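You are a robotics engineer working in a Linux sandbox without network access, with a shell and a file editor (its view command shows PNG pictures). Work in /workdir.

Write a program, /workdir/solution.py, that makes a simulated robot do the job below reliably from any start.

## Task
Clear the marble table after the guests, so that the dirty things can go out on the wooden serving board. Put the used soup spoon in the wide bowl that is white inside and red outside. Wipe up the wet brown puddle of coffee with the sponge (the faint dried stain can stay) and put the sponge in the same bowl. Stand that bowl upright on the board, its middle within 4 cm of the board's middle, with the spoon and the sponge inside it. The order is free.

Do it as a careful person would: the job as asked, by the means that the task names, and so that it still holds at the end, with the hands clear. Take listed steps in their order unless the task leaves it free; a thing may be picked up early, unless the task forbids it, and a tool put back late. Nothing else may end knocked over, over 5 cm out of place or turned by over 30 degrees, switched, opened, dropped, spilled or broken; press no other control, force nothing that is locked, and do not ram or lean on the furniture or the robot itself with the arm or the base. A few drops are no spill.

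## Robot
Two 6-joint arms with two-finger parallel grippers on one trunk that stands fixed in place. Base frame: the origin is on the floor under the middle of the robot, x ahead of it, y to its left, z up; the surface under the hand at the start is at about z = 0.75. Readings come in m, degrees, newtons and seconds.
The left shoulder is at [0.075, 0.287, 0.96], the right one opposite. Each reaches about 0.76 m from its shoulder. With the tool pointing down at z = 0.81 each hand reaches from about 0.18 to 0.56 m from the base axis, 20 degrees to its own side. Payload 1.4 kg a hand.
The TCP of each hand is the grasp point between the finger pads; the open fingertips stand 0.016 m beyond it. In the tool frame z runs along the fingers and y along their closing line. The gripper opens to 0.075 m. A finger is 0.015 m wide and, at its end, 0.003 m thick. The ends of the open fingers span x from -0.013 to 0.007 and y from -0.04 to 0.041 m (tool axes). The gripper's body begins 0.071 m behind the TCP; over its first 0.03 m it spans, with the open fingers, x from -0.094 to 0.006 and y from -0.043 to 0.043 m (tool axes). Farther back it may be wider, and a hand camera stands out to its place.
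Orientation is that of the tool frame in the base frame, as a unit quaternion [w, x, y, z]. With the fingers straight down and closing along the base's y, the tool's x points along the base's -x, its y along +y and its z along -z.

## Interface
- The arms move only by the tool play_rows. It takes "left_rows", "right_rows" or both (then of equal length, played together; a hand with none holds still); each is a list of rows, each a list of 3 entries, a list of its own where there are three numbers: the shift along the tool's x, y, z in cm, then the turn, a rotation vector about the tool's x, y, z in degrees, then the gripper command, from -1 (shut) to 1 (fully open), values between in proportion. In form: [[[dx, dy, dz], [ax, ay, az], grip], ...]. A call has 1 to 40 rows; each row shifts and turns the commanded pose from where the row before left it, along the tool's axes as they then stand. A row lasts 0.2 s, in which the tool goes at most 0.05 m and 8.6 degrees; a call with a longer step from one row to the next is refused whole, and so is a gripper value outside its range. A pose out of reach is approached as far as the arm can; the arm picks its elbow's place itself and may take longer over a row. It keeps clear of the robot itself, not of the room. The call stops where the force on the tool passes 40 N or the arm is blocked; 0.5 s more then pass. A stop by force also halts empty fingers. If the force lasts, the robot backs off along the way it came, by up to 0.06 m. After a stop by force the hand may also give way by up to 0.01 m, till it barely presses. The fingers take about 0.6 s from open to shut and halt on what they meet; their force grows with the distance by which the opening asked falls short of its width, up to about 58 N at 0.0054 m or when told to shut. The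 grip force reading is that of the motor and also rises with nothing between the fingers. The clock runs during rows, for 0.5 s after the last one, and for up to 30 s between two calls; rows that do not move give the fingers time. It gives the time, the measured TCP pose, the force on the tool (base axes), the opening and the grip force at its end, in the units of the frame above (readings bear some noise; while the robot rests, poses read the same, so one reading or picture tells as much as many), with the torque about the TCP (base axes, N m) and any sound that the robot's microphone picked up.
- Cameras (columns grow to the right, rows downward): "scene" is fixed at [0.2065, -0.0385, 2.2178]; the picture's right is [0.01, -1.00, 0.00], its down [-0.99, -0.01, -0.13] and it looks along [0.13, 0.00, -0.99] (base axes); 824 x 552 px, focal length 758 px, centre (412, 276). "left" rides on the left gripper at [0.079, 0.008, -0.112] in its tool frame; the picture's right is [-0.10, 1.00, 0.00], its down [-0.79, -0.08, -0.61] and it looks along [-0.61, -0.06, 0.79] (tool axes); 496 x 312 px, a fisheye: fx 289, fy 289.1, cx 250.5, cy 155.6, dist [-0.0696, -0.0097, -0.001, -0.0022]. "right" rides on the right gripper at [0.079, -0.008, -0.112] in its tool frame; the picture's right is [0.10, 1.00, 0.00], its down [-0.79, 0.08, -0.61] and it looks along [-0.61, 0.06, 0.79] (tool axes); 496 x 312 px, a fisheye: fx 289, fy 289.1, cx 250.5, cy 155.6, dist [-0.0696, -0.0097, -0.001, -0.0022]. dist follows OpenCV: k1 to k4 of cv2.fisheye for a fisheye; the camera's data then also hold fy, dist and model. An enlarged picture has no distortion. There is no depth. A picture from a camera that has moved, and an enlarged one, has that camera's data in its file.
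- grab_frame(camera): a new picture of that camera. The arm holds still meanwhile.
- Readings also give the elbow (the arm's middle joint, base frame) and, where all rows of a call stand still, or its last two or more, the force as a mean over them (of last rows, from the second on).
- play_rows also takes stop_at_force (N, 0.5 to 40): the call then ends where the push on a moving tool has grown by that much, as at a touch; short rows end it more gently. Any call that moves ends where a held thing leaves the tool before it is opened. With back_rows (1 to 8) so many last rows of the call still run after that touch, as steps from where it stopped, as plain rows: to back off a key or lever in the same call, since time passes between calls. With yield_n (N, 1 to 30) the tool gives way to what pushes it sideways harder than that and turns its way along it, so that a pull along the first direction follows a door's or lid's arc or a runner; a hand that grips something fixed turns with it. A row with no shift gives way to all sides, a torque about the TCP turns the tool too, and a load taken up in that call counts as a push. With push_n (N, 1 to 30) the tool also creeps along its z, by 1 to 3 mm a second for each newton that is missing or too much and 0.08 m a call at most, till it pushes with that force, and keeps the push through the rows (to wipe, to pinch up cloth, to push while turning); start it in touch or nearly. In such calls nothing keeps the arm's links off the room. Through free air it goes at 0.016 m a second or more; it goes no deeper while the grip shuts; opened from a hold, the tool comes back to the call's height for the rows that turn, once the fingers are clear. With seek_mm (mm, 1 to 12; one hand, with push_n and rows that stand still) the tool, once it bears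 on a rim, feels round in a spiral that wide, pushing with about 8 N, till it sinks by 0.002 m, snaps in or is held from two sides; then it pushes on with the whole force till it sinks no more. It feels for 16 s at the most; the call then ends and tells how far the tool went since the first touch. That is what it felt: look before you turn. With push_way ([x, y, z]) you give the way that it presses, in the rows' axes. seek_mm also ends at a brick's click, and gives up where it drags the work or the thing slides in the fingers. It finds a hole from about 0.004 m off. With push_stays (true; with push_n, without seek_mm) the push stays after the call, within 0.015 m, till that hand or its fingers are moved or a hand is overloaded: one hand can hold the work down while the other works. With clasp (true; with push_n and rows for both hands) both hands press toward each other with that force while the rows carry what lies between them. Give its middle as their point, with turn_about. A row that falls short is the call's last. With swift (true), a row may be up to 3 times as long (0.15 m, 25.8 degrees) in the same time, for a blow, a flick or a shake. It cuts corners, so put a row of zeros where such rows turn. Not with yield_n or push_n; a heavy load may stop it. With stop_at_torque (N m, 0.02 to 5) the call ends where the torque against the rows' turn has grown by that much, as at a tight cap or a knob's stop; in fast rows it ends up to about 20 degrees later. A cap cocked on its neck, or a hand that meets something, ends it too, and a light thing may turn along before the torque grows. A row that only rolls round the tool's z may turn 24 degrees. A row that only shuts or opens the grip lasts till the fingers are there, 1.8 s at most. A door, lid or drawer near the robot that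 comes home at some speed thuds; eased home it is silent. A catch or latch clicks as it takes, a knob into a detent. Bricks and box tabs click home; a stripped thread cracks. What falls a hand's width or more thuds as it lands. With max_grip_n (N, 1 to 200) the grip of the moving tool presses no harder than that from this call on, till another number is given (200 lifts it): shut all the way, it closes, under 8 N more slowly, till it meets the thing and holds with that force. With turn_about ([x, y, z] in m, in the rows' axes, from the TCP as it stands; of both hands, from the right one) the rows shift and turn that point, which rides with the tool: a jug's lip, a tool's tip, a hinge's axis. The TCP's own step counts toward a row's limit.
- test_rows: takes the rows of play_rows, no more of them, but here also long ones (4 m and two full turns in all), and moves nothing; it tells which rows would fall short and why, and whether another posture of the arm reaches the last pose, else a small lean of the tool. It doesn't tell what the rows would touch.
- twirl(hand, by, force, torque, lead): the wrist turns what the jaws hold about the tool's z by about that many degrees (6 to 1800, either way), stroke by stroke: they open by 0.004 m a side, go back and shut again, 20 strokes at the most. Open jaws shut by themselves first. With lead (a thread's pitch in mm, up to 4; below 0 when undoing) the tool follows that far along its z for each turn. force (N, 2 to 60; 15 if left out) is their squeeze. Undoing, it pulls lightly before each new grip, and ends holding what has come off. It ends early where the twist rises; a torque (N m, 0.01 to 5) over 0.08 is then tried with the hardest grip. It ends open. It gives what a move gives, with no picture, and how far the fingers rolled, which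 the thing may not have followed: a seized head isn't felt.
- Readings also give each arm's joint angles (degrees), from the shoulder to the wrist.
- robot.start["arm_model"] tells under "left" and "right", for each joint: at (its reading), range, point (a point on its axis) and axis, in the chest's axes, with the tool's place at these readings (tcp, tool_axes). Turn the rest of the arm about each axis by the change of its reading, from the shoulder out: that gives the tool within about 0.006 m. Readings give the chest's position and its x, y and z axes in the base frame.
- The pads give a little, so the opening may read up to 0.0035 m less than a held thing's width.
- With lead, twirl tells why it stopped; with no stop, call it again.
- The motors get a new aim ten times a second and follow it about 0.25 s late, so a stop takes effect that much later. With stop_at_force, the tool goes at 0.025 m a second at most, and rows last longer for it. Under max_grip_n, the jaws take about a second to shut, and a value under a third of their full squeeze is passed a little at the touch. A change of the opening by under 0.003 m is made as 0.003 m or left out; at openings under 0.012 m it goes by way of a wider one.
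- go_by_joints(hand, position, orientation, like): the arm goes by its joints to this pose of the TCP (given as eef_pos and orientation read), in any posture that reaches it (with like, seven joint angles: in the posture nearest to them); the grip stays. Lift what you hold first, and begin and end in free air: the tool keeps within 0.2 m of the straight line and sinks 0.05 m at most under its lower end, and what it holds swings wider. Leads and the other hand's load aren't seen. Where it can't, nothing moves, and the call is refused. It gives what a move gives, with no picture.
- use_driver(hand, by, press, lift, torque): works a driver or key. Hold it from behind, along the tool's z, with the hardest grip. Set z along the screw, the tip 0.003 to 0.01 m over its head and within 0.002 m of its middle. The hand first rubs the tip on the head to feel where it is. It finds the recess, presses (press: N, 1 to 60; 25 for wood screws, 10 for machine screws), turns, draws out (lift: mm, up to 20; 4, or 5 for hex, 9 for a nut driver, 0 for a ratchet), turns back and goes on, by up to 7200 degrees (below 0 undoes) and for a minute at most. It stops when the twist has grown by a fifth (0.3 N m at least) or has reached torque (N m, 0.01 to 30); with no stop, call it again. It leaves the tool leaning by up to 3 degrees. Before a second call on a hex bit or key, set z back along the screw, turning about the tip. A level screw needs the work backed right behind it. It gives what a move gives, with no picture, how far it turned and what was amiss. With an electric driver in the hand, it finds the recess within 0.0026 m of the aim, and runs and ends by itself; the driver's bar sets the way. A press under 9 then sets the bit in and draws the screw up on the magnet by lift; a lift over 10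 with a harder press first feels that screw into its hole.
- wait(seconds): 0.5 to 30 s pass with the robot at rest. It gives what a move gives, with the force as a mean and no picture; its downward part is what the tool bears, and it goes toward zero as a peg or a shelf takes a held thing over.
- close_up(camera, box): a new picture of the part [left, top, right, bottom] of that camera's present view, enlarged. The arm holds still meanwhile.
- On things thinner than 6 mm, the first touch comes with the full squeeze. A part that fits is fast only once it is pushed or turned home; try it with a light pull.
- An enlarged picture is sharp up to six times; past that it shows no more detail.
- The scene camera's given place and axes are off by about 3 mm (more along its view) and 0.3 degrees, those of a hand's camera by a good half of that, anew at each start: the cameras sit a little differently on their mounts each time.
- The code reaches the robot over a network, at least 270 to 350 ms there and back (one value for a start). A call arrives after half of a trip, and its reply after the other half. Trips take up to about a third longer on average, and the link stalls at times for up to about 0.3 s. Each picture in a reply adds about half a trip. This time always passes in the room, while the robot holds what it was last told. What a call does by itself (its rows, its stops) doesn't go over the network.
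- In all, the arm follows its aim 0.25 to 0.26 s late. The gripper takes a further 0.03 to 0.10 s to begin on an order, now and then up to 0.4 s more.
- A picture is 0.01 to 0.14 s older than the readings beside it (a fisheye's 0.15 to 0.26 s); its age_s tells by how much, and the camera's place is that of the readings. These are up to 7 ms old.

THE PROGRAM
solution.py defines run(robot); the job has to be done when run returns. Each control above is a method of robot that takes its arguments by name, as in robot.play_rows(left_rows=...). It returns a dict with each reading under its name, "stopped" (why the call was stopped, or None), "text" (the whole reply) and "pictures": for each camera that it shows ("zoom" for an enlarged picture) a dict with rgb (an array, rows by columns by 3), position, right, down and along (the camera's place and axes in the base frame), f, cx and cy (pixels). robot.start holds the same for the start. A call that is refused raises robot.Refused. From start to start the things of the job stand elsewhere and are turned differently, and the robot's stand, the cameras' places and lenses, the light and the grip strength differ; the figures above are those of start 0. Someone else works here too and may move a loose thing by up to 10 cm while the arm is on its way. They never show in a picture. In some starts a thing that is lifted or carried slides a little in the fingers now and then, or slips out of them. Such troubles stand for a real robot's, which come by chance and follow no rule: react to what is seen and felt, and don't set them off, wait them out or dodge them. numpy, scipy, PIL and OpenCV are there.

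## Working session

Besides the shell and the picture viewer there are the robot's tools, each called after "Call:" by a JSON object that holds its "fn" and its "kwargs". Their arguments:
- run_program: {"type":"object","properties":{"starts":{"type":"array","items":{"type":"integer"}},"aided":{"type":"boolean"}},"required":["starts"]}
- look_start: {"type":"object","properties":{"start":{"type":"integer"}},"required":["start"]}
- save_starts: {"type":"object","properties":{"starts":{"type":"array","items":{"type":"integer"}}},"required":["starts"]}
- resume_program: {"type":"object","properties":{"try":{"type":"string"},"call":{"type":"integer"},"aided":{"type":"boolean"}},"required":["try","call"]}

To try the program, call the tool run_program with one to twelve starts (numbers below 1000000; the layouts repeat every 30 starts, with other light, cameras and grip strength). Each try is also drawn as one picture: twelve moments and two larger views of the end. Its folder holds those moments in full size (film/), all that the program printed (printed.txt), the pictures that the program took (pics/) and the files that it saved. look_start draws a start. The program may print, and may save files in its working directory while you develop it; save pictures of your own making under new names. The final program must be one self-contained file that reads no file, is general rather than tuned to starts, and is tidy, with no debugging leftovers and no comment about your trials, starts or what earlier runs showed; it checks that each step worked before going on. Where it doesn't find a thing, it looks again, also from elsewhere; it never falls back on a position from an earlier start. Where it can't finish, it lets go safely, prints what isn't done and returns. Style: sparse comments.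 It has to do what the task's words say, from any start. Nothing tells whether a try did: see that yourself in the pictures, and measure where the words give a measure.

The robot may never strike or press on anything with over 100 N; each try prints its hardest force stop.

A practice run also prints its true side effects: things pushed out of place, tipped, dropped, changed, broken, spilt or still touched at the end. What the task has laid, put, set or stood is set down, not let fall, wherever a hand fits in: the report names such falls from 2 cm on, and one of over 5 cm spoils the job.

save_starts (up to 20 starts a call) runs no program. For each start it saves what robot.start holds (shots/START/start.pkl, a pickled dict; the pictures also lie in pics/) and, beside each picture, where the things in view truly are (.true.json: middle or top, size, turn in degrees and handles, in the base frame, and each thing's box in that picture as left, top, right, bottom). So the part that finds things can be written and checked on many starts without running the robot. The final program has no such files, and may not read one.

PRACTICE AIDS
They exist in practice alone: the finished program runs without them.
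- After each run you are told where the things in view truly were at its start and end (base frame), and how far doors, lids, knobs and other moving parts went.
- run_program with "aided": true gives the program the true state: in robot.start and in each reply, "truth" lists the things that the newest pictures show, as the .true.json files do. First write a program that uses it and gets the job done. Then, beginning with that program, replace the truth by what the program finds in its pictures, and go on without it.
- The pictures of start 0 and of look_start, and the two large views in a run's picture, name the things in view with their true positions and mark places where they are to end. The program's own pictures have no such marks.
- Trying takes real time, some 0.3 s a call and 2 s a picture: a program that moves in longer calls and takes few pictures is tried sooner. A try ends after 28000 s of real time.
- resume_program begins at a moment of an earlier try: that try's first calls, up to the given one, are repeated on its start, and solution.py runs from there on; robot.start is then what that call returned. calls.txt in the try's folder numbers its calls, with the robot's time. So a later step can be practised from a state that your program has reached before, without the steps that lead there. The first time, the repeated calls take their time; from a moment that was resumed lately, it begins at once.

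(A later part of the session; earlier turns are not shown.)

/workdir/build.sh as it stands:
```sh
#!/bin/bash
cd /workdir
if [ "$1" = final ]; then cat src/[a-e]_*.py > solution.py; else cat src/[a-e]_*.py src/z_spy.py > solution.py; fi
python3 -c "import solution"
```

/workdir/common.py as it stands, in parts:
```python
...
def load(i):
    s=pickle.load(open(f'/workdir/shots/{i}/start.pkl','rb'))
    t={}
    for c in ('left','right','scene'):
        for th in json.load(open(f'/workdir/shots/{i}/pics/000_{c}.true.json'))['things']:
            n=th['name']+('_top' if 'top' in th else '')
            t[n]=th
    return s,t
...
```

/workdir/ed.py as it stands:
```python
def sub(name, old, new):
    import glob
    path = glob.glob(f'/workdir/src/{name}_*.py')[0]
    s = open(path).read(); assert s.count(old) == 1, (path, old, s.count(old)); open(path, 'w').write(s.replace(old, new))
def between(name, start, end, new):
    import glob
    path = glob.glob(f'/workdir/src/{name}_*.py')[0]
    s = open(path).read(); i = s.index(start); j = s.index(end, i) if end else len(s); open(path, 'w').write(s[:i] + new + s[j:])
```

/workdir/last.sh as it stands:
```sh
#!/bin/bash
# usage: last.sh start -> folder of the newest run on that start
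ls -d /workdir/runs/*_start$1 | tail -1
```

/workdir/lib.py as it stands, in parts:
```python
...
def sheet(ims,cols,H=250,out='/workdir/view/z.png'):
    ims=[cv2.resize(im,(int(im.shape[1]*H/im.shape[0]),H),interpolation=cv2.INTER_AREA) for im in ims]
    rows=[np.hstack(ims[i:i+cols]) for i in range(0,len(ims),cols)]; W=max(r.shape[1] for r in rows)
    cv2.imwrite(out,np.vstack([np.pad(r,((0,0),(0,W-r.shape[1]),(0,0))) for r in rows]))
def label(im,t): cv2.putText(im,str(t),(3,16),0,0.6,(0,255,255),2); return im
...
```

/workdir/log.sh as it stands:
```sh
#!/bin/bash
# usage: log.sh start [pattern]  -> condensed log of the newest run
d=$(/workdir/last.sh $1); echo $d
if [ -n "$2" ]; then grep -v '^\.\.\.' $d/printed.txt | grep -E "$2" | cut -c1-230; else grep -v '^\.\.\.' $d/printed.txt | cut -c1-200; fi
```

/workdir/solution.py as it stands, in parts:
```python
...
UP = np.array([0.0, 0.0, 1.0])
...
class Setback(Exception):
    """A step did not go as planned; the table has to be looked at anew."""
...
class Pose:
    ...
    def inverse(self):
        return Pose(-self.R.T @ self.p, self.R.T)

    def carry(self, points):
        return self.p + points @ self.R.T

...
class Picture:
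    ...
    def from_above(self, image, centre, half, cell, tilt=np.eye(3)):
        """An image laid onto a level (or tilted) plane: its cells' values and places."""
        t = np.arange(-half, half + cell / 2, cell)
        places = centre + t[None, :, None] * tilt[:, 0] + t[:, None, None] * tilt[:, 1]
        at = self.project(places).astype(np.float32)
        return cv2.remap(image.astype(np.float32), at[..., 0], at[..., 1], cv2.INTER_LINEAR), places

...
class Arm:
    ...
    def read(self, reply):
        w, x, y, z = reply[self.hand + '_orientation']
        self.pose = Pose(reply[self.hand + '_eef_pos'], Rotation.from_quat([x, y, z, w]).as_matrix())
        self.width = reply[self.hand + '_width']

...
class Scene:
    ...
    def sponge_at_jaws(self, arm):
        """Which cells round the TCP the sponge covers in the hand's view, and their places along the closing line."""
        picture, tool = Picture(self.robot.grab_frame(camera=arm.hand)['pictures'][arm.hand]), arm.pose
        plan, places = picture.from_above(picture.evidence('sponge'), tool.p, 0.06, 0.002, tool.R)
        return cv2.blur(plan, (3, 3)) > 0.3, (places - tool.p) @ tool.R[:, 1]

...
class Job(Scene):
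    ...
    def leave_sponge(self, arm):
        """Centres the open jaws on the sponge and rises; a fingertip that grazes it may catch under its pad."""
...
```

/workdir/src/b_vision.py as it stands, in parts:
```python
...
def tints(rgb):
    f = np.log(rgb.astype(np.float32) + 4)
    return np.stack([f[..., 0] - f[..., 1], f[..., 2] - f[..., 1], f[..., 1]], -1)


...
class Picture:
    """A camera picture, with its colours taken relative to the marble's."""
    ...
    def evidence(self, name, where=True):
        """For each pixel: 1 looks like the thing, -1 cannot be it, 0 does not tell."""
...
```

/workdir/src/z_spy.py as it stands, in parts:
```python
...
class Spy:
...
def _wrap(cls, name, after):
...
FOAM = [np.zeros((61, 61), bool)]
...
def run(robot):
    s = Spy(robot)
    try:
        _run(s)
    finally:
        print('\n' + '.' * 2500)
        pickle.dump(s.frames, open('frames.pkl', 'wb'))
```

```bash
cd /workdir && for d in runs/047_*; do echo $d: $(grep -v '^[#=. -]' $d/printed.txt | tr '\n' ';') $(grep foam $d/printed.txt | awk '{printf "%s/%s ", $4, $6}'); done; ./log.sh 139 | grep -v touch_down | head -50; ./log.sh 139 | grep '== survey'
```

```text
runs/047_start129: All done.;; -2.5/0.00 4.9/0.54 4.8/0.71 -1.8/0.18 -2.1/0.48 -0.2/0.62
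runs/047_start132: All done.;; -1.4/0.00 3.1/0.50 2.7/0.74 -2.5/0.32 1.0/0.45 1.6/0.75 0.0/0.00 -12.5/0.00 -15.7/0.85 0.0/0.00 -2.9/0.00 -9.0/0.32
runs/047_start133: the spoon is not where it was;All done.;; -0.4/0.00 2.2/0.43 3.3/0.73 -1.5/0.22 -1.0/0.53 -0.4/0.69 -4.4/0.30 -4.5/0.46 -6.5/0.60
runs/047_start134: All done.;; -0.2/0.00 0.4/0.46 1.3/0.77 2.9/0.20 -1.2/0.44 -1.8/0.75
runs/047_start135: All done.;; 0.7/0.00 1.6/0.35 2.9/0.80 0.0/0.19 -1.3/0.39 -5.3/0.62
runs/047_start136: All done.;; 1.3/0.00 2.8/0.47 3.3/0.72 0.0/0.33 -0.6/0.37 -3.9/0.65
runs/047_start137: the spoon is not where it was;All done.;; 0.5/0.00 -2.6/0.09 -0.1/0.63 -5.2/0.24 -2.1/0.47 -6.4/0.63
runs/047_start138: All done.;; 1.0/0.00 3.0/0.46 2.3/0.72 1.9/0.39 4.3/0.45 4.8/0.70
runs/047_start139: the spoon is not where it was;All done.;; 0.9/0.00 0.1/0.48 -0.3/0.72 -5.1/0.33 -2.8/0.48 -6.5/0.64
runs/047_start158: All done.;; -2.7/0.00 5.2/0.52 4.6/0.69 2.5/0.13 0.9/0.41 1.2/0.73
runs/047_start159: the right arm was stopped: stopped in row 4 (right hand): the held thing left the tool; the commanded pose is now the measured one;the spoon is not where it was;All done.;; -5.9/0.00 5.8/0.47 5.5/0.72 0.2/0.20 -0.1/0.44 -1.0/0.75
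runs/047_start160: All done.;; 1.1/0.00 -0.7/0.38 -1.5/0.75 -0.8/0.35 0.9/0.48 2.3/0.75 -3.0/0.16 -2.7/0.48 -3.1/0.72
/workdir/runs/047_start139
#1 3s l travel<park p[199 449 1001] err[-1 -1 1] rot[0.4 -0.3 0.2] F[3 2 1] w75.1 g0 
#2 7s r travel<park p[199 -450 1000] err[-1 -0 -0] rot[-0.2 0.3 0.0] F[1 1 -0] w75.1 g0 
#3 pic scene survey spoon[318 50 759]t0y51 bowl[584 66 792]t0y99 sponge[558 312 766]top0.782 board[389 -171 759]t0y178
#4 pic zoom look_into_bowl
#5 pic zoom survey
== survey {'bowl': ('[582 64 750]', 0), 'board': ('[386 -173 750]', -2), 'sponge': ('[555 311 750]', 146), 'spoon': ('[314 46 750]', 53)} in  coffee 6081 sponge 
   bowl:1.59 board:0.95 bowl:1.52 handle:0.02 sponge:0.00 edge:0.00 sponge:1.00 edge:0.99 spoon:0.88 
-- plan_bowl  ease 1.00 right 0.3s 
#6 14s r travel<approach p[463 4 906] err[2 1 2] rot[-0.0 -0.7 -0.2] F[-4 -2 2] w45.9 g0 
#7 pic scene bowl_is_gone
   found [582 64 750] yaw 0 shift [0 0] sure 1.63
#8 16s r line<approach p[474 11 878] err[-2 -1 -1] rot[-0.4 0.1 -0.1] F[-4 -2 0] w45.9 g0 
#9 pic right sight
   found [592 83 769] yaw -0 shift [10 19] sure 0.63
#10 20s r line<approach p[496 35 873] err[1 1 2] rot[0.4 -0.3 0.2] F[-5 -5 -0] w45.9 g0 
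#11 pic right sight
   found [586 82 768] yaw -0 shift [4 18] sure 0.77
#12 24s r line<approach p[490 32 866] err[0 -0 -5] rot[-0.4 0.2 -0.2] F[5 2 -1] w45.9 g0 
#13 pic right sight
   found [589 80 769] yaw -0 shift [7 16] sure 0.80
#14 28s r line<place_bowl p[521 49 825] err[-0 0 3] rot[0.3 0.0 0.0] F[-5 -3 1] w45.9 g0 
#15 30s r jaws<close_on p[521 49 824] err[-0 0 2] rot[0.5 0.3 0.2] F[-3 -2 2] w12.2 g52 
#16 32s r bear<place_bowl p[528 54 835] err[6 6 13] rot[1.9 -1.4 0.8] F[-2 -1 -3] w10.8 g52 
#17 34s r carry_to<place_bowl p[521 50 871] err[-0 2 -3] rot[0.8 0.3 0.8] F[4 3 -5] w10.8 g52 
#18 36s r carry_to<place_bowl p[493 16 874] err[0 -1 0] rot[-0.5 0.0 -0.9] F[3 3 -4] w10.8 g52 
#19 37s r carry_to<place_bowl p[464 -16 875] err[1 -1 1] rot[-0.5 -0.0 -0.8] F[-1 -2 -4] w10.8 g52 
#20 39s r carry_to<place_bowl p[436 -48 876] err[1 -3 1] rot[-0.7 -0.2 -0.9] F[-0 1 -4] w10.8 g52 
#21 41s r carry_to<place_bowl p[409 -78 880] err[4 -1 6] rot[-0.1 -0.8 -1.0] F[1 1 -2] w11.6 g52 
#22 43s r carry_to<place_bowl p[378 -110 893] err[1 -2 3] rot[-0.2 -0.3 -0.9] F[-0 -0 -2] w11.6 g52 
#23 45s r carry_to<place_bowl p[348 -140 893] err[0 -1 3] rot[-0.1 -0.2 -0.4] F[-1 1 0] w11.6 g52 
#24 47s r carry_to<place_bowl p[320 -172 892] err[0 -1 2] rot[-0.2 -0.1 -0.5] F[-0 1 -3] w11.6 g52 
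#25 pic scene board_is_gone bowl[394 -173 835]t14y83
   board gone False
#26 50s r line<place_bowl p[339 -164 864] err[19 7 19] rot[2.1 -5.2 0.1] F[-1 0 4] w11.6 g52 
#27 52s r place_bowl<run p[329 -168 849] err[9 3 9] rot[1.0 -2.8 0.2] F[-2 0 0] w10.8 g52 
#28 53s r jaws<let_go p[330 -167 849] err[10 4 9] rot[1.1 -3.0 0.1] F[1 0 1] w45.9 g0 
#29 56s r line<place_bowl p[257 -189 919] err[-7 -3 -3] rot[1.3 -3.9 0.0] F[1 -2 -2] w45.9 g0 
#30 59s r travel<park p[188 -453 985] err[-12 -3 -15] rot[1.5 -3.8 -0.1] F[-1 4 -4] w45.9 g0 
#31 pic scene survey bowl[413 -162 810]t0y85
#32 pic zoom look_into_bowl
#33 pic zoom survey
== survey {'bowl': ('[412 -164 768]', 0), 'board': ('[386 -173 750]', -2), 'sponge': ('[555 311 750]', 146), 'spoon': ('[314 46 750]', 52)} in  coffee 6113 sponge 
   bowl:1.76 board:0.88 bowl:1.88 handle:0.02 sponge:0.00 edge:0.00 sponge:1.00 edge:0.99 spoon:0.88 
-- plan_pick spoon ease 1.00 left 0.0s uses 24 best 1.00
-- plan_pick spoon ease 0.92 right 0.0s uses 8 best 0.93
#34 68s r travel<approach p[315 47 848] err[1 2 2] rot[0.5 -0.3 0.0] F[-4 -8 0] w50.0 g0 
#35 69s r line<approach p[315 46 818] err[1 1 2] rot[0.1 0.1 -0.1] F[2 2 1] w50.0 g0 
#36 pic right sight
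   found [325 87 750] yaw 52 shift [11 41] sure 0.86
== survey {'bowl': ('[582 64 750]', 0), 'board': ('[386 -173 750]', -2), 'sponge': ('[555 311 750]', 146), 'spoon': ('[314 46 750]', 53)} in  coffee 6081 sponge 
== survey {'bowl': ('[412 -164 768]', 0), 'board': ('[386 -173 750]', -2), 'sponge': ('[555 311 750]', 146), 'spoon': ('[314 46 750]', 52)} in  coffee 6113 sponge 
== survey {'bowl': ('[412 -164 768]', 0), 'board': ('[386 -173 750]', -2), 'sponge': ('[555 311 750]', 146), 'spoon': ('[315 47 750]', 52)} in  coffee 6112 sponge 
== survey {'bowl': ('[412 -164 768]', 0), 'board': ('[386 -173 750]', -2), 'spoon': ('[412 -108 826]', -90), 'sponge': ('[555 311 750]', 146)} in {'spoon'} coffee 4675 sponge 
== survey {'bowl': ('[412 -164 768]', 0), 'board': ('[386 -173 750]', -2), 'spoon': ('[412 -108 826]', -90), 'sponge': ('[348 77 750]', 129)} in {'spoon'} coffee None sponge 
== survey {'bowl': ('[412 -164 768]', 0), 'board': ('[386 -173 750]', -2), 'spoon': ('[416 -108 826]', -94), 'sponge': ('[411 -166 813]', 139)} in {'sponge', 'spoon'} coffee None sponge 
```

```bash
cd /workdir && ./log.sh 132 | grep -E '^(==|--|[a-zA-Z])|pic scene|close_on|let_go' | cut -c1-220
```

```text
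#3 pic scene survey spoon[399 -92 759]t0y-64 bowl[545 28 792]t0y44 sponge[476 289 766]top0.782
== survey {'bowl': ('[550 28 750]', 0), 'board': ('[736 -115 750]', 55), 'sponge': ('[481 291 750]', 164), 'spoon': ('[404 -91 750]', -65)} in  coffee 6123 sponge 
-- plan_pick spoon ease 1.00 right 0.0s uses 24 best 1.00
-- plan_pick spoon ease 0.52 left 0.0s uses 8 best 0.58
#15 27s l jaws<close_on p[402 -74 762] err[3 2 3] rot[-0.1 -0.1 0.6] F[-1 1 0] w6.7 g40 
#19 pic scene bowl_is_gone spoon[565 60 900]t49y-116
#32 55s l jaws<let_go p[567 75 827] err[1 -1 1] rot[0.2 -0.2 -0.0] F[2 -2 -2] w27.6 g0 
#36 pic scene survey spoon[567 73 811]t39y-119
== survey {'bowl': ('[550 28 750]', 0), 'board': ('[736 -115 750]', 55), 'spoon': ('[576 78 808]', -118), 'sponge': ('[481 291 750]', 164)} in {'spoon'} coffee 6123 sponge 
-- plan_pick sponge ease 1.00 left 0.0s uses 16 best 1.00
-- plan_pick sponge ease 0.84 left 0.0s uses 10 best 0.92
#50 88s l jaws<close_on p[474 288 775] err[2 0 0] rot[0.2 -0.1 -0.1] F[-0 -0 0] w44.2 g8 
#75 141s l jaws<let_go p[372 -6 778] err[1 -2 3] rot[-0.1 -0.0 -0.2] F[2 -1 -1] w74.9 g0 
#84 pic scene survey
== survey {'bowl': ('[550 28 750]', 0), 'board': ('[736 -115 750]', 55), 'spoon': ('[576 78 808]', -118), 'sponge': ('[370 -14 750]', 46)} in {'spoon'} coffee 468 sponge 
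-- plan_pick sponge ease 1.00 left 0.0s uses 16 best 1.00
-- plan_pick sponge ease 1.00 left 0.0s uses 10 best 1.00
#96 179s l jaws<close_on p[372 -1 774] err[1 1 -2] rot[0.4 0.2 -0.0] F[0 -1 -0] w45.6 g8 
#119 220s l jaws<let_go p[423 252 772] err[2 0 3] rot[0.1 -0.4 -0.2] F[0 0 -0] w74.9 g0 
#128 pic scene survey
== survey {'bowl': ('[550 28 750]', 0), 'board': ('[736 -115 750]', 55), 'spoon': ('[576 78 808]', -118), 'sponge': ('[427 248 750]', 90)} in {'spoon'} coffee None sponge 
-- plan_pick sponge ease 1.00 left 0.0s uses 16 best 1.00
-- plan_pick sponge ease 0.60 left 0.0s uses 12 best 0.60
#141 254s l jaws<close_on p[424 239 775] err[5 -1 3] rot[-0.3 -0.6 -0.3] F[5 -2 -2] w41.5 g7 
#145 pic scene bowl_is_gone sponge[541 17 891]top0.916
#160 284s l jaws<let_go p[534 27 813] err[2 -1 -2] rot[-0.2 -0.0 0.1] F[1 -1 -2] w74.9 g0 
#169 pic scene survey spoon[565 75 812]t39y-121 sponge[534 151 766]top0.782
== survey {'bowl': ('[550 26 750]', 0), 'board': ('[736 -115 750]', 55), 'spoon': ('[575 77 808]', -116), 'sponge': ('[538 151 750]', 148)} in {'spoon'} coffee None sponge 
-- plan_bowl  ease 0.95 right 0.3s 
#173 pic scene bowl_is_gone
#179 314s r jaws<close_on p[484 16 827] err[3 3 7] rot[0.6 -0.7 0.4] F[-3 -1 2] w10.8 g51 
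#186 328s r jaws<let_go p[463 -64 826] err[2 -1 6] rot[0.4 -1.1 0.3] F[0 1 0] w45.6 g0 
#189 pic scene survey spoon[554 -3 812]t38y-126 bowl[529 -47 792]t0y41
== survey {'bowl': ('[534 -48 750]', 0), 'board': ('[736 -115 750]', 55), 'spoon': ('[564 -0 808]', -122), 'sponge': ('[539 151 750]', 147)} in {'spoon'} coffee None sponge 
-- plan_pick sponge ease 0.94 left 0.0s uses 16 best 1.00
-- plan_pick sponge ease 0.64 left 0.0s uses 12 best 0.73
#202 354s l jaws<close_on p[522 162 765] err[2 0 3] rot[-0.1 -0.3 0.0] F[-1 0 -1] w43.7 g7 
#206 pic scene bowl_is_gone sponge[533 -58 897]top0.922
#222 385s l jaws<let_go p[518 -44 802] err[-0 0 -5] rot[-0.3 0.3 -0.2] F[2 -1 -2] w74.6 g0 
#231 pic scene survey
== survey {'bowl': ('[534 -48 750]', 0), 'board': ('[736 -115 750]', 55), 'spoon': ('[560 2 808]', -118), 'sponge': ('[536 -57 795]', 169)} in {'spoon', 'sponge'} coffee None sponge 
-- plan_bowl  ease 0.33 right 0.2s 
#235 pic scene bowl_is_gone
#241 414s r jaws<close_on p[505 -102 815] err[2 2 4] rot[0.6 -0.6 0.3] F[-3 -1 1] w10.6 g51 
#252 pic scene board_is_gone spoon[794 -115 848]t34y166 bowl[728 -117 835]t8y-23 sponge[726 -121 846]top0.864
#255 438s r jaws<let_go p[667 -118 840] err[6 -1 10] rot[0.0 -1.9 -0.2] F[1 -1 0] w35.5 g0 
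#258 pic scene survey spoon[798 -105 834]t42y171 bowl[735 -113 810]t0y-20 sponge[732 -117 821]top0.845
== survey {'bowl': ('[740 -114 768]', 0), 'board': ('[736 -115 750]', 55), 'spoon': ('[796 -110 826]', -176), 'sponge': ('[737 -118 813]', 106)} in {'spoon', 'sponge'} coffee None sponge 
All done.
```

```bash
cd /workdir && ./log.sh 132 | awk '/^#13[0-9] /{f=1} /^#170 /{f=0} f' | cut -c1-200; cat fr.py; python3 - <<'E'
import pickle
fr=pickle.load(open('/workdir/runs/047_start132/frames.pkl','rb'))
print([(f['n'],f['who'][:2]) for f in fr if f['n']>128])
E
```

```text
#130 pic zoom survey
== survey {'bowl': ('[550 28 750]', 0), 'board': ('[736 -115 750]', 55), 'spoon': ('[576 78 808]', -118), 'sponge': ('[427 248 750]', 90)} in {'spoon'} coffee None sponge 
   bowl:1.59 board:0.93 bowl:1.52 handle:0.39 sponge:0.00 edge:0.00 sponge:0.98 edge:0.96 
-- plan_pick sponge ease 1.00 left 0.0s uses 16 best 1.00
-- plan_pick sponge ease 0.60 left 0.0s uses 12 best 0.60
#131 240s l travel<approach p[428 241 873] err[1 1 -2] rot[0.1 0.2 -0.1] F[-2 1 0] w74.9 g0 
#132 242s l line<approach p[427 241 842] err[0 1 -3] rot[0.1 0.1 0.2] F[0 0 1] w74.9 g0 
#133 pic left sight
   found [418 254 750] yaw 90 shift [-9 6] sure 1.00
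#134 244s l line<approach p[417 245 809] err[-1 -1 -1] rot[0.2 0.1 0.1] F[1 -0 0] w74.9 g0 
#135 pic left sight
   found [419 248 750] yaw 90 shift [2 -5] sure 0.99
#136 245s l line<approach p[418 240 810] err[-1 -1 -0] rot[-0.3 0.2 -0.1] F[-1 1 1] w74.9 g0 
#137 pic left sight
   found [419 248 750] yaw 90 shift [0 0] sure 0.99
#138 248s l line<touch_down p[421 239 769] err[2 -1 3] rot[-0.4 -0.1 0.0] F[-0 1 5] w74.9 g0 
#139 249s l line<touch_down p[421 238 769] err[2 -2 9] rot[-0.3 -0.1 -0.2] F[-1 -0 7] w74.9 g0 
#140 250s l line<ease_off p[419 239 770] err[-0 -1 -2] rot[-0.1 0.5 -0.2] F[-2 2 -1] w74.9 g0 
#141 254s l jaws<close_on p[424 239 775] err[5 -1 3] rot[-0.3 -0.6 -0.3] F[5 -2 -2] w41.5 g7 
#142 255s l line<take p[422 239 806] err[3 -1 -1] rot[-0.2 -0.1 -0.4] F[3 -0 -4] w40.1 g8 
#143 259s l travel<lower_into_bowl p[533 21 912] err[-1 2 -5] rot[0.0 0.5 0.4] F[-4 4 -0] w40.1 g7 
#144 261s l line<lower_into_bowl p[532 20 892] err[-1 0 -4] rot[-0.2 0.4 -0.3] F[-4 2 1] w40.1 g8 
#145 pic scene bowl_is_gone sponge[541 17 891]top0.916
   found [550 26 750] yaw 0 shift [0 -2] sure 0.99
#146 pic left sight
   found [543 37 745] yaw 0 shift [-7 9] sure 0.34
#147 266s l line<lower_into_bowl p[531 26 868] err[1 -1 1] rot[-0.0 -0.1 0.0] F[4 -3 3] w40.1 g7 
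#148 pic left sight sponge[538 21 868]top0.893
   found [545 38 745] yaw 0 shift [-5 10] sure 0.62
#149 270s l line<set_down p[533 29 861] err[1 1 2] rot[0.1 -0.4 0.2] F[1 -1 2] w40.1 g7 
#150 272s l line<touch_down p[531 29 844] err[-1 2 -3] rot[0.2 0.4 0.1] F[1 -1 3] w40.1 g7 
#151 273s l line<touch_down p[531 29 838] err[-1 2 -3] rot[0.4 0.4 0.1] F[-2 -0 2] w40.1 g7 
#152 274s l line<touch_down p[531 29 832] err[-1 1 -3] rot[0.4 0.4 0.1] F[-1 1 2] w40.1 g7 
#153 276s l line<touch_down p[532 29 827] err[-0 2 -2] rot[0.3 0.3 0.1] F[0 0 2] w40.1 g8 
#154 277s l line<touch_down p[532 28 821] err[0 1 -2] rot[0.3 0.3 0.1] F[0 -2 1] w40.1 g7 
#155 278s l line<touch_down p[533 28 818] err[1 0 0] rot[-0.1 -0.0 0.2] F[-1 -0 3] w40.1 g7 
#156 279s l line<touch_down p[534 27 814] err[3 -1 3] rot[-0.2 -0.4 0.1] F[1 -2 3] w40.1 g8 
#157 281s l line<touch_down p[536 25 810] err[4 -2 5] rot[-0.6 -0.7 0.1] F[0 0 3] w40.1 g8 
#158 282s l line<touch_down p[538 25 806] err[6 -3 7] rot[-0.8 -1.4 0.1] F[0 -0 3] w40.1 g7 
#159 283s l line<ease_off p[534 27 813] err[2 -1 -2] rot[-0.2 -0.0 0.1] F[1 -0 -3] w40.1 g7 
#160 284s l jaws<let_go p[534 27 813] err[2 -1 -2] rot[-0.2 -0.0 0.1] F[1 -1 -2] w74.9 g0 
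#161 pic left g spoon[564 76 812]t42y-120 sponge[545 18 812]top0.834
   foam 0 side 0.0 iou 0.00
#162 286s l line<leave_sponge p[534 27 813] err[2 -1 -2] rot[-0.2 -0.0 0.1] F[1 -1 -3] w74.9 g0 
#163 288s l line<leave_sponge p[532 29 849] err[0 1 -6] rot[0.2 0.6 0.1] F[3 -3 -3] w74.9 g0 
#164 pic left g sponge[535 12 823]top0.852
   foam 890 side -12.5 iou 0.00
#165 290s l line<leave_sponge p[531 29 870] err[-1 2 -6] rot[0.1 0.6 0.0] F[0 -0 -3] w74.9 g0 
#166 pic left g sponge[532 10 842]top0.871
   foam 968 side -15.7 iou 0.85
#167 292s l line<set_down p[532 29 920] err[-0 1 -6] rot[0.3 0.6 -0.0] F[0 0 -3] w74.9 g0 
#168 296s l travel<park p[201 448 997] err[1 -2 -3] rot[-0.1 -0.0 0.3] F[3 4 2] w74.9 g0 
#169 pic scene survey spoon[565 75 812]t39y-121 sponge[534 151 766]top0.782
from lib import *
# usage: fr.py run cols height n...  raw frames
fr=pickle.load(open(sys.argv[1]+'/frames.pkl','rb')); d={str(f['n']):f for f in fr}
sheet([label(d[n]['cam']['rgb'][...,::-1].copy(),n) for n in sys.argv[4:]],int(sys.argv[2]),int(sys.argv[3]))
[(129, ['look_into_bowl', 'look']), (130, ['survey', 'g']), (133, ['sight', 'approach']), (135, ['sight', 'approach']), (137, ['sight', 'approach']), (145, ['bowl_is_gone', 'lower_into_bowl']), (146, ['sight', 'lower_into_bowl']), (148, ['sight', 'lower_into_bowl']), (161, ['g', 'leave_sponge']), (164, ['g', 'leave_sponge']), (166, ['g', 'leave_sponge']), (169, ['survey', 'g']), (170, ['look_into_bowl', 'look']), (171, ['survey', 'g']), (173, ['bowl_is_gone', 'approach']), (175, ['sight', 'approach']), (177, ['sight', 'approach']), (189, ['survey', 'g']), (190, ['look_into_bowl', 'look']), (191, ['survey', 'g']), (194, ['sight', 'approach']), (196, ['sight', 'approach']), (206, ['bowl_is_gone', 'lower_into_bowl']), (207, ['sight', 'lower_into_bowl']),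 (209, ['sight', 'lower_into_bowl']), (223, ['g', 'leave_sponge']), (226, ['g', 'leave_sponge']), (228, ['g', 'leave_sponge']), (231, ['survey', 'g']), (232, ['look_into_bowl', 'look']), (233, ['survey', 'g']), (235, ['bowl_is_gone', 'approach']), (237, ['sight', 'approach']), (239, ['sight', 'approach']), (252, ['board_is_gone', 'g']), (258, ['survey', 'g']), (259, ['look_into_bowl', 'look']), (260, ['survey', 'g'])]
```

```bash
cd /workdir && cat > t36.py <<'E'
from lib import *
run=sys.argv[1]; ims=[]
fr=pickle.load(open(run+'/frames.pkl','rb'))
for f in [x for x in fr if str(x['n']) in sys.argv[2:]]:
    P=Picture(f['cam']); im=P.cam['rgb'][...,::-1].copy()
    tint=tints(P.rgb); olive = (tint[..., 1] < -0.15) & (np.abs(tint[..., 0]) < 0.22) & (tint[..., 2] > np.log(45))
    print(f['n'],olive.mean().round(3),np.median(tint[olive],0).round(2) if olive.any() else '', [np.round([a[v,u] for a in (P.red,P.blue,P.light)],2).tolist() for u,v in ((250,60),(250,120),(250,170))])
    cv2.drawContours(im,cv2.findContours((P.evidence('sponge')>0).astype(np.uint8),cv2.RETR_LIST,cv2.CHAIN_APPROX_NONE)[0],-1,(0,255,255),1)
    ims.append(label(im,f'{f["n"]}'))
sheet(ims,3,312)
E
python3 t36.py runs/047_start132 146 148 161 164 166 209 223 226 228
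```

```text
146 0.075 [ 0.   -0.25  4.88] [[-0.3199999928474426, 0.550000011920929, -0.699999988079071], [-0.3499999940395355, -0.0, -0.8899999856948853], [-0.30000001192092896, 0.12999999523162842, -0.41999998688697815]]
148 0.088 [ 0.01 -0.27  4.84] [[-0.2800000011920929, 0.5600000023841858, -0.6899999976158142], [-0.4099999964237213, 0.019999999552965164, -0.7900000214576721], [-0.30000001192092896, 0.12999999523162842, -0.3400000035762787]]
161 0.127 [ 0.03 -0.31  4.52] [[1.0199999809265137, -0.07999999821186066, -1.4299999475479126], [1.2000000476837158, 0.0, -1.5800000429153442], [-0.2800000011920929, 0.1899999976158142, -0.029999999329447746]]
164 0.093 [ 0.02 -0.29  4.7 ] [[-0.46000000834465027, 0.009999999776482582, -0.5299999713897705], [-0.4300000071525574, 0.05000000074505806, -0.20999999344348907], [0.4399999976158142, -0.7099999785423279, -1.7599999904632568]]
166 0.084 [ 0.01 -0.28  4.76] [[-0.4699999988079071, 0.0, -0.6399999856948853], [-0.4399999976158142, 0.05000000074505806, -0.3400000035762787], [0.550000011920929, -0.699999988079071, -1.9900000095367432]]
209 0.091 [ 0.02 -0.3   4.64] [[-0.05000000074505806, 0.23000000417232513, 0.10000000149011612], [-0.3100000023841858, 0.6000000238418579, -0.550000011920929], [-0.3400000035762787, 0.6399999856948853, -0.07000000029802322]]
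223 0.199 [ 0.05 -0.32  4.43] [[0.6800000071525574, -0.09000000357627869, -1.0299999713897705], [1.3700000047683716, -0.14000000059604645, -1.4900000095367432], [1.3300000429153442, -0.019999999552965164, -1.3899999856948853]]
226 0.119 [ 0.04 -0.31  4.55] [[-0.2199999988079071, 0.6200000047683716, -0.6800000071525574], [-0.3499999940395355, 0.6499999761581421, 0.05999999865889549], [-0.12999999523162842, 0.5400000214576721, -0.49000000953674316]]
228 0.09 [ 0.03 -0.31  4.61] [[-0.3499999940395355, 0.6700000166893005, -0.14000000059604645], [-0.05999999865889549, 0.25, -0.019999999552965164], [-0.1599999964237213, 0.7699999809265137, -1.1100000143051147]]
```

View /workdir/view/z.png

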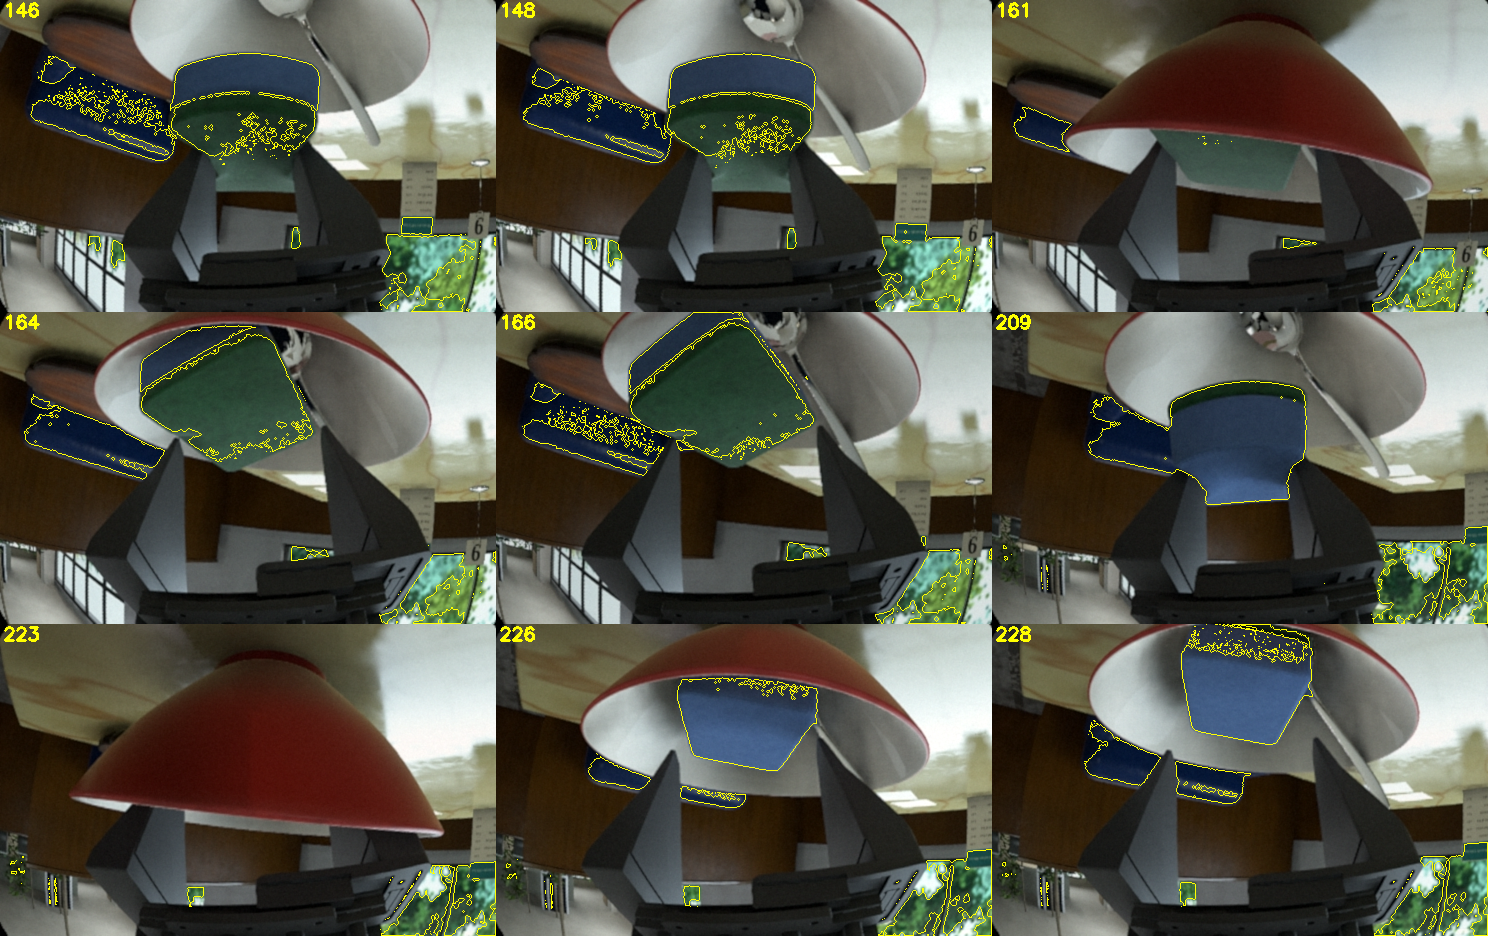

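```bash
cd /workdir && cat > dev/r15.py <<'E'

def run(robot):
    job = Job(robot); arm = min(job.arms.values(), key=lambda a: a.pose.p[2])
    def show(t):
        r=robot.grab_frame(camera=arm.hand)
        s=[t for t in r['truth'] if t['name']=='sponge']
        if s: s=s[0]; print(t, np.round(arm.pose.p,3), 'sponge in tool', np.round(1000*arm.pose.inverse().carry(np.array(s['centre']))).astype(int).tolist(), s['centre'], s['top_z'])
    g=arm.goal; y=g.R[:,1]
    show('start')
    STRATEGY
    show('up')
E
cat > mk15.sh <<'E'
#!/bin/bash
cd /workdir; cat src/[a-e]_*.py > solution.py; python3 - "$1" <<'P'
import sys
open('/workdir/solution.py','a').write(open('/workdir/dev/r15.py').read().replace('STRATEGY',sys.argv[1]))
P
E
chmod +x mk15.sh; ./mk15.sh "arm.line(g+.008*y,.005); show('+'); arm.line(g+-.008*y,.005); show('-'); arm.line(g,.005); show('0'); arm.line(g+.06*UP,.006)"
```

```text
(no output)
```

Call:
{"fn": "resume_program", "kwargs": {"try": "033_start104", "call": 137, "aided": true}}

```text
start 104: the program ran to its end; ended at 270 s after 9 calls; force stops 0; side effects: none; picture: runs/048_start104/film.png
truly, at the start (base frame, m): soup spoon middle [0.305, 0.029, 0.759], turned -87.0 degrees; noodle bowl middle [0.54, -0.07, 0.792], turned 180.0 degrees; sponge middle [0.553, 0.216, 0.766]; wooden serving board top [0.534, -0.349, 0.768], turned -17.0 degrees
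truly, at the end (base frame, m): soup spoon middle [0.593, -0.361, 0.834], turned 137.0 degrees; noodle bowl middle [0.532, -0.336, 0.81], turned 148.0 degrees; sponge middle [0.528, -0.335, 0.821]; wooden serving board middle [0.534, -0.349, 0.759], turned -17.0 degrees
start [ 0.528 -0.334  0.83 ] sponge in tool [0, 7, 5] [0.521, -0.336, 0.825] 0.843
+ [ 0.524 -0.336  0.836] sponge in tool [0, 3, 10] [0.521, -0.337, 0.825] 0.843
- [ 0.538 -0.332  0.837] sponge in tool [1, 8, 13] [0.53, -0.335, 0.824] 0.843
0 [ 0.532 -0.334  0.834] sponge in tool [-1, 4, 13] [0.528, -0.335, 0.821] 0.842
up [ 0.532 -0.335  0.896] sponge in tool [-1, 4, 75] [0.528, -0.335, 0.821] 0.842
```

Call:
{"fn": "resume_program", "kwargs": {"try": "047_start132", "call": 160, "aided": true}}

```text
start 132: the program ran to its end; ended at 294 s after 9 calls; force stops 0; side effects: none; picture: runs/049_start132/film.png
truly, at the start (base frame, m): soup spoon middle [0.399, -0.092, 0.759], turned -64.0 degrees; noodle bowl middle [0.545, 0.028, 0.792], turned 44.0 degrees; sponge middle [0.476, 0.289, 0.766]; wooden serving board top [0.73, -0.114, 0.768], turned -125.0 degrees
truly, at the end (base frame, m): soup spoon middle [0.564, 0.077, 0.813], turned -120.0 degrees; noodle bowl middle [0.545, 0.028, 0.792], turned 44.0 degrees; sponge middle [0.549, 0.014, 0.808]; wooden serving board top [0.73, -0.114, 0.768], turned -125.0 degrees; wooden serving board middle [0.73, -0.114, 0.759], turned -125.0 degrees
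start [0.534 0.027 0.813] sponge in tool [-5, -11, 7] [0.545, 0.018, 0.812] 0.834
+ [0.534 0.031 0.819] sponge in tool [-1, -12, 11] [0.544, 0.02, 0.813] 0.84
- [0.537 0.02  0.823] sponge in tool [1, -8, 18] [0.55, 0.013, 0.809] 0.827
0 [0.534 0.025 0.818] sponge in tool [-1, -11, 17] [0.548, 0.015, 0.807] 0.825
up [0.535 0.027 0.878] sponge in tool [36, -6, 63] [0.549, 0.014, 0.808] 0.825
```

```bash
cd /workdir && ./mk15.sh "arm.line(g+-.008*y,.005); show('-'); arm.line(g+.008*y,.005); show('+'); arm.line(g,.005); show('0'); arm.line(g+.06*UP,.006)"
```

```text
(no output)
```

Call:
{"fn": "resume_program", "kwargs": {"try": "033_start104", "call": 137, "aided": true}}

```text
start 104: the program ran to its end; ended at 271 s after 9 calls; force stops 0; side effects: none; picture: runs/050_start104/film.png
truly, at the start (base frame, m): soup spoon middle [0.305, 0.029, 0.759], turned -87.0 degrees; noodle bowl middle [0.54, -0.07, 0.792], turned 180.0 degrees; sponge middle [0.553, 0.216, 0.766]; wooden serving board top [0.534, -0.349, 0.768], turned -17.0 degrees
truly, at the end (base frame, m): soup spoon middle [0.591, -0.361, 0.834], turned 143.0 degrees; noodle bowl middle [0.532, -0.336, 0.81], turned 148.0 degrees; sponge middle [0.526, -0.338, 0.823]; wooden serving board middle [0.534, -0.349, 0.759], turned -17.0 degrees
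start [ 0.528 -0.334  0.83 ] sponge in tool [0, 7, 5] [0.521, -0.336, 0.825] 0.843
- [ 0.538 -0.332  0.839] sponge in tool [2, 9, 9] [0.53, -0.336, 0.83] 0.847
+ [ 0.525 -0.335  0.835] sponge in tool [2, 0, 12] [0.526, -0.337, 0.823] 0.841
0 [ 0.532 -0.334  0.838] sponge in tool [1, 7, 15] [0.526, -0.337, 0.823] 0.841
up [ 0.531 -0.333  0.895] sponge in tool [2, 7, 72] [0.526, -0.338, 0.823] 0.842
```

Call:
{"fn": "resume_program", "kwargs": {"try": "047_start132", "call": 160, "aided": true}}

```text
start 132: the program ran to its end; ended at 294 s after 9 calls; force stops 0; side effects: none; picture: runs/051_start132/film.png
truly, at the start (base frame, m): soup spoon middle [0.399, -0.092, 0.759], turned -64.0 degrees; noodle bowl middle [0.545, 0.028, 0.792], turned 44.0 degrees; sponge middle [0.476, 0.289, 0.766]; wooden serving board top [0.73, -0.114, 0.768], turned -125.0 degrees
truly, at the end (base frame, m): soup spoon middle [0.564, 0.08, 0.813], turned -120.0 degrees; noodle bowl middle [0.545, 0.028, 0.792], turned 44.0 degrees; sponge middle [0.549, 0.017, 0.808]; wooden serving board top [0.73, -0.114, 0.768], turned -125.0 degrees; wooden serving board middle [0.73, -0.114, 0.759], turned -125.0 degrees
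start [0.534 0.027 0.813] sponge in tool [-5, -11, 7] [0.545, 0.018, 0.812] 0.834
- [0.539 0.019 0.825] sponge in tool [4, -4, 18] [0.549, 0.014, 0.809] 0.826
+ [0.533 0.031 0.82 ] sponge in tool [-1, -11, 17] [0.547, 0.021, 0.809] 0.829
0 [0.537 0.027 0.824] sponge in tool [3, -9, 20] [0.549, 0.018, 0.808] 0.825
up [0.535 0.027 0.878] sponge in tool [35, -3, 62] [0.549, 0.017, 0.808] 0.826
```

```bash
cd /workdir && ./mk15.sh "arm.line(g+.06*UP,.04)"
```

```text
(no output)
```

Call:
{"fn": "resume_program", "kwargs": {"try": "047_start132", "call": 160, "aided": true}}

```text
start 132: the program ran to its end; ended at 287 s after 3 calls; force stops 0; side effects: none; picture: runs/052_start132/film.png
truly, at the start (base frame, m): soup spoon middle [0.399, -0.092, 0.759], turned -64.0 degrees; noodle bowl middle [0.545, 0.028, 0.792], turned 44.0 degrees; sponge middle [0.476, 0.289, 0.766]; wooden serving board top [0.73, -0.114, 0.768], turned -125.0 degrees
truly, at the end (base frame, m): soup spoon middle [0.564, 0.076, 0.812], turned -120.0 degrees; noodle bowl middle [0.545, 0.028, 0.792], turned 44.0 degrees; sponge middle [0.549, 0.014, 0.809]; wooden serving board top [0.73, -0.114, 0.768], turned -125.0 degrees; wooden serving board middle [0.73, -0.114, 0.759], turned -125.0 degrees
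start [0.534 0.027 0.813] sponge in tool [-5, -11, 7] [0.545, 0.018, 0.812] 0.834
up [0.536 0.026 0.881] sponge in tool [38, -4, 63] [0.549, 0.014, 0.809] 0.826
```

```bash
cd /workdir && ./mk15.sh "arm.line(g+.02*UP,.006); show('20'); arm.line(g+.04*UP,.006); show('40'); arm.line(g+.06*UP,.006); show('60');  arm.line(g+.06*UP+.02*y,.01); show('60+'); arm.line(g+.06*UP-.02*y if 0 else g+(.06*UP-.02*y),.01)"
```

```text
(no output)
```

Call:
{"fn": "resume_program", "kwargs": {"try": "047_start132", "call": 160, "aided": true}}

```text
start 132: the program ran to its end; ended at 296 s after 11 calls; force stops 0; side effects: sponge was let fall 5 cm into its place; picture: runs/053_start132/film.png
truly, at the start (base frame, m): soup spoon middle [0.399, -0.092, 0.759], turned -64.0 degrees; noodle bowl middle [0.545, 0.028, 0.792], turned 44.0 degrees; sponge middle [0.476, 0.289, 0.766]; wooden serving board top [0.73, -0.114, 0.768], turned -125.0 degrees
truly, at the end (base frame, m): soup spoon middle [0.564, 0.076, 0.812], turned -120.0 degrees; noodle bowl middle [0.545, 0.028, 0.792], turned 44.0 degrees; sponge middle [0.549, -0.01, 0.854]; wooden serving board top [0.73, -0.114, 0.768], turned -125.0 degrees; wooden serving board middle [0.73, -0.114, 0.759], turned -125.0 degrees
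start [0.534 0.027 0.813] sponge in tool [-5, -11, 7] [0.545, 0.018, 0.812] 0.834
20 [0.534 0.027 0.837] sponge in tool [10, -12, 25] [0.545, 0.014, 0.814] 0.843
40 [0.534 0.028 0.858] sponge in tool [18, -18, 28] [0.542, 0.007, 0.827] 0.859
60 [0.534 0.028 0.877] sponge in tool [18, -18, 27] [0.542, 0.007, 0.847] 0.878
60+ [0.528 0.047 0.874] sponge in tool [18, -17, 27] [0.536, 0.027, 0.845] 0.875
up [0.54  0.01  0.884] sponge in tool [16, -17, 30] [0.552, -0.01, 0.854] 0.886
```

```bash
cd /workdir && python3 - <<'E'
from ed import *
between('e',"    def leave_sponge(","    def ease_of_filling",'''    def leave_sponge(self, arm):
        """A fingertip may catch in the foam, so the open jaws nudge the sponge off either side and rise briskly."""
        low, side = arm.goal, 0.008 * arm.goal.R[:, 1]
        for _ in range(3):
            for shift in (side, -side, 0):
                arm.line(low + shift, 0.005)
            views = []
            for shift in (0.045 * UP, 0.05 * UP + 2.2 * side):
                arm.line(low + shift, 0.03)
                views.append(self.sponge_at_jaws(arm))
            if np.all(views, 0).sum() < max(0.72 * np.any(views, 0).sum(), 300):
                return
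        raise Setback('the sponge clings to the fingers')

''')
between('e',"    def sponge_at_jaws(","    def board_is_gone",'''    def sponge_at_jaws(self, arm):
        """Which cells round the TCP the sponge covers in the hand's view."""
        picture = Picture(self.robot.grab_frame(camera=arm.hand)['pictures'][arm.hand])
        plan = picture.from_above(picture.evidence('sponge'), arm.pose.p, 0.055, 0.002, arm.pose.R)[0]
        return cv2.blur(plan, (3, 3)) > 0.3

''')
between('z',"FOAM = [","_wrap(Scene, 'sponge_at_jaws'","""FOAM = [False]
def _foam(P, a, k, c):
    print(f'   foam {c.sum()} both {(c & FOAM[0]).sum()} iou {(c & FOAM[0]).sum() / max((c | FOAM[0]).sum(), 1):.2f}'); FOAM[0] = c
""")
E
cat > dev/r14.py <<'E'

def run(robot):
    s = Spy(robot); job = Job(s); arm = min(job.arms.values(), key=lambda a: a.pose.p[2])
    line = arm.line; n = []
    def g(goal, step):
        n.append(1)
        if len(n) > 3: line(goal, 0.006 if len(n) == 4 else step)
    arm.line = g
    job.leave_sponge(arm)
E
cat src/[a-e]_*.py src/z_spy.py dev/r14.py > solution.py
```

```text
(no output)
```

Call:
{"fn": "resume_program", "kwargs": {"try": "033_start104", "call": 137, "aided": true}}

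```text
start 104: the program ran to its end; ended at 284 s after 18 calls; force stops 0; side effects: none; picture: runs/054_start104/film.png
truly, at the start (base frame, m): soup spoon middle [0.305, 0.029, 0.759], turned -87.0 degrees; noodle bowl middle [0.54, -0.07, 0.792], turned 180.0 degrees; sponge middle [0.553, 0.216, 0.766]; wooden serving board top [0.534, -0.349, 0.768], turned -17.0 degrees
truly, at the end (base frame, m): soup spoon middle [0.594, -0.36, 0.835], turned 134.0 degrees; noodle bowl middle [0.532, -0.336, 0.81], turned 148.0 degrees; sponge middle [0.527, -0.348, 0.816]; wooden serving board middle [0.534, -0.349, 0.759], turned -17.0 degrees
#1 263s r line<leave_sponge p[531 -334 880] err[3 1 5] rot[0.2 -0.9 0.0] F[-2 1 -3] w75.0 g0 
#2 pic right g spoon[588 -361 833]t42y145 bowl[532 -336 810]t0y148 sponge[525 -347 858]top0.881 board[534 -349 759]t0y-17
   foam 1274 both 0 iou 0.00
#3 265s r line<leave_sponge p[515 -338 885] err[5 1 5] rot[0.2 -0.9 0.0] F[9 1 0] w75.0 g0 
#4 pic right g sponge[508 -344 864]top0.886
   foam 1338 both 1180 iou 0.82
#5 268s r line<leave_sponge p[526 -336 839] err[6 1 9] rot[0.2 -1.2 0.0] F[-2 -1 3] w75.0 g0 
#6 270s r line<leave_sponge p[538 -332 837] err[2 -0 7] rot[0.2 -0.6 -0.1] F[-8 -1 -0] w75.0 g0 
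#7 271s r line<leave_sponge p[533 -334 835] err[5 0 5] rot[0.1 -1.0 0.2] F[-0 0 -1] w75.0 g0 
#8 273s r line<leave_sponge p[531 -335 881] err[3 -1 6] rot[0.4 -0.9 0.0] F[-3 -0 -3] w75.0 g0 
#9 pic right g spoon[593 -360 834]t43y139 sponge[524 -341 859]top0.886
   foam 1261 both 1244 iou 0.92
#10 274s r line<leave_sponge p[514 -339 887] err[4 -1 7] rot[0.2 -0.9 0.0] F[9 0 1] w75.0 g0 
#11 pic right g sponge[507 -346 865]top0.892
   foam 1254 both 1239 iou 0.97
#12 278s r line<leave_sponge p[526 -335 839] err[6 1 9] rot[0.2 -1.2 0.2] F[-2 -1 2] w75.0 g0 
#13 280s r line<leave_sponge p[538 -333 838] err[2 -1 8] rot[0.3 -0.5 0.0] F[-7 -1 -1] w75.0 g0 
#14 281s r line<leave_sponge p[532 -335 836] err[5 -1 5] rot[0.3 -0.9 -0.2] F[10 0 -0] w75.0 g0 
#15 282s r line<leave_sponge p[530 -335 881] err[2 -1 6] rot[0.2 -0.9 0.2] F[-3 -1 -3] w75.0 g0 
#16 pic right g spoon[594 -360 835]t50y134 sponge[527 -348 816]top0.848
   foam 548 both 543 iou 0.43
#17 284s r line<leave_sponge p[514 -338 887] err[4 1 7] rot[0.2 -1.0 0.3] F[9 0 0] w75.0 g0 
#18 pic right g
   foam 492 both 379 iou 0.57
```

Call:
{"fn": "resume_program", "kwargs": {"try": "047_start132", "call": 160, "aided": true}}

```text
start 132: the program ran to its end; ended at 289 s after 4 calls; force stops 0; side effects: none; picture: runs/055_start132/film.png
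truly, at the start (base frame, m): soup spoon middle [0.399, -0.092, 0.759], turned -64.0 degrees; noodle bowl middle [0.545, 0.028, 0.792], turned 44.0 degrees; sponge middle [0.476, 0.289, 0.766]; wooden serving board top [0.73, -0.114, 0.768], turned -125.0 degrees
truly, at the end (base frame, m): soup spoon middle [0.564, 0.076, 0.812], turned -120.0 degrees; noodle bowl middle [0.545, 0.028, 0.792], turned 44.0 degrees; sponge middle [0.549, 0.014, 0.809]; wooden serving board top [0.73, -0.114, 0.768], turned -125.0 degrees; wooden serving board middle [0.73, -0.114, 0.759], turned -125.0 degrees
#1 287s l line<leave_sponge p[535 26 864] err[1 -1 6] rot[-0.0 0.0 0.1] F[-1 1 -2] w74.9 g0 
#2 pic left g spoon[564 76 812]t42y-120 bowl[545 28 792]t0y44 sponge[549 14 809]top0.825 board[730 -114 759]t0y-125
   foam 299 both 0 iou 0.00
#3 288s l line<leave_sponge p[531 44 867] err[2 -0 7] rot[-0.4 -0.3 0.2] F[6 -5 -0] w74.9 g0 
#4 pic left g
   foam 204 both 165 iou 0.49
```

```bash
cd /workdir && python3 - <<'E'
from ed import *
between('e',"        low, side = arm.goal, 0.008","        raise Setback('the sponge clings",'''        low, side = arm.goal, arm.goal.R[:, 1]
        for nudge in (0.008, 0.012, 0.016):
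            for shift in (nudge, -nudge, 0):
                arm.line(low + shift * side, 0.005)
            views = []
            for shift in (0.045 * UP, 0.05 * UP + 0.018 * side):
                arm.line(low + shift, 0.03)
                views.append(self.sponge_at_jaws(arm))
            if np.all(views, 0).sum() < max(0.72 * np.any(views, 0).sum(), 300):
                return
''')
sub('z',"print('\\n' + '.' * 2500)","print('\\n' + '.' * 2500) if 0 else None")
E
grep -n "2500" src/z_spy.py; ./build.sh
```

```text
80:        print('\n' + '.' * 2500) if 0 else None
```

```bash
cd /workdir && python3 - <<'E'
from ed import *
sub('z',"print('\\n' + '.' * 2500) if 0 else None","print('\\n' + '.' * 2500)")
E
./build.sh; cp -r src dev/src_v6
```

```text
(no output)
```

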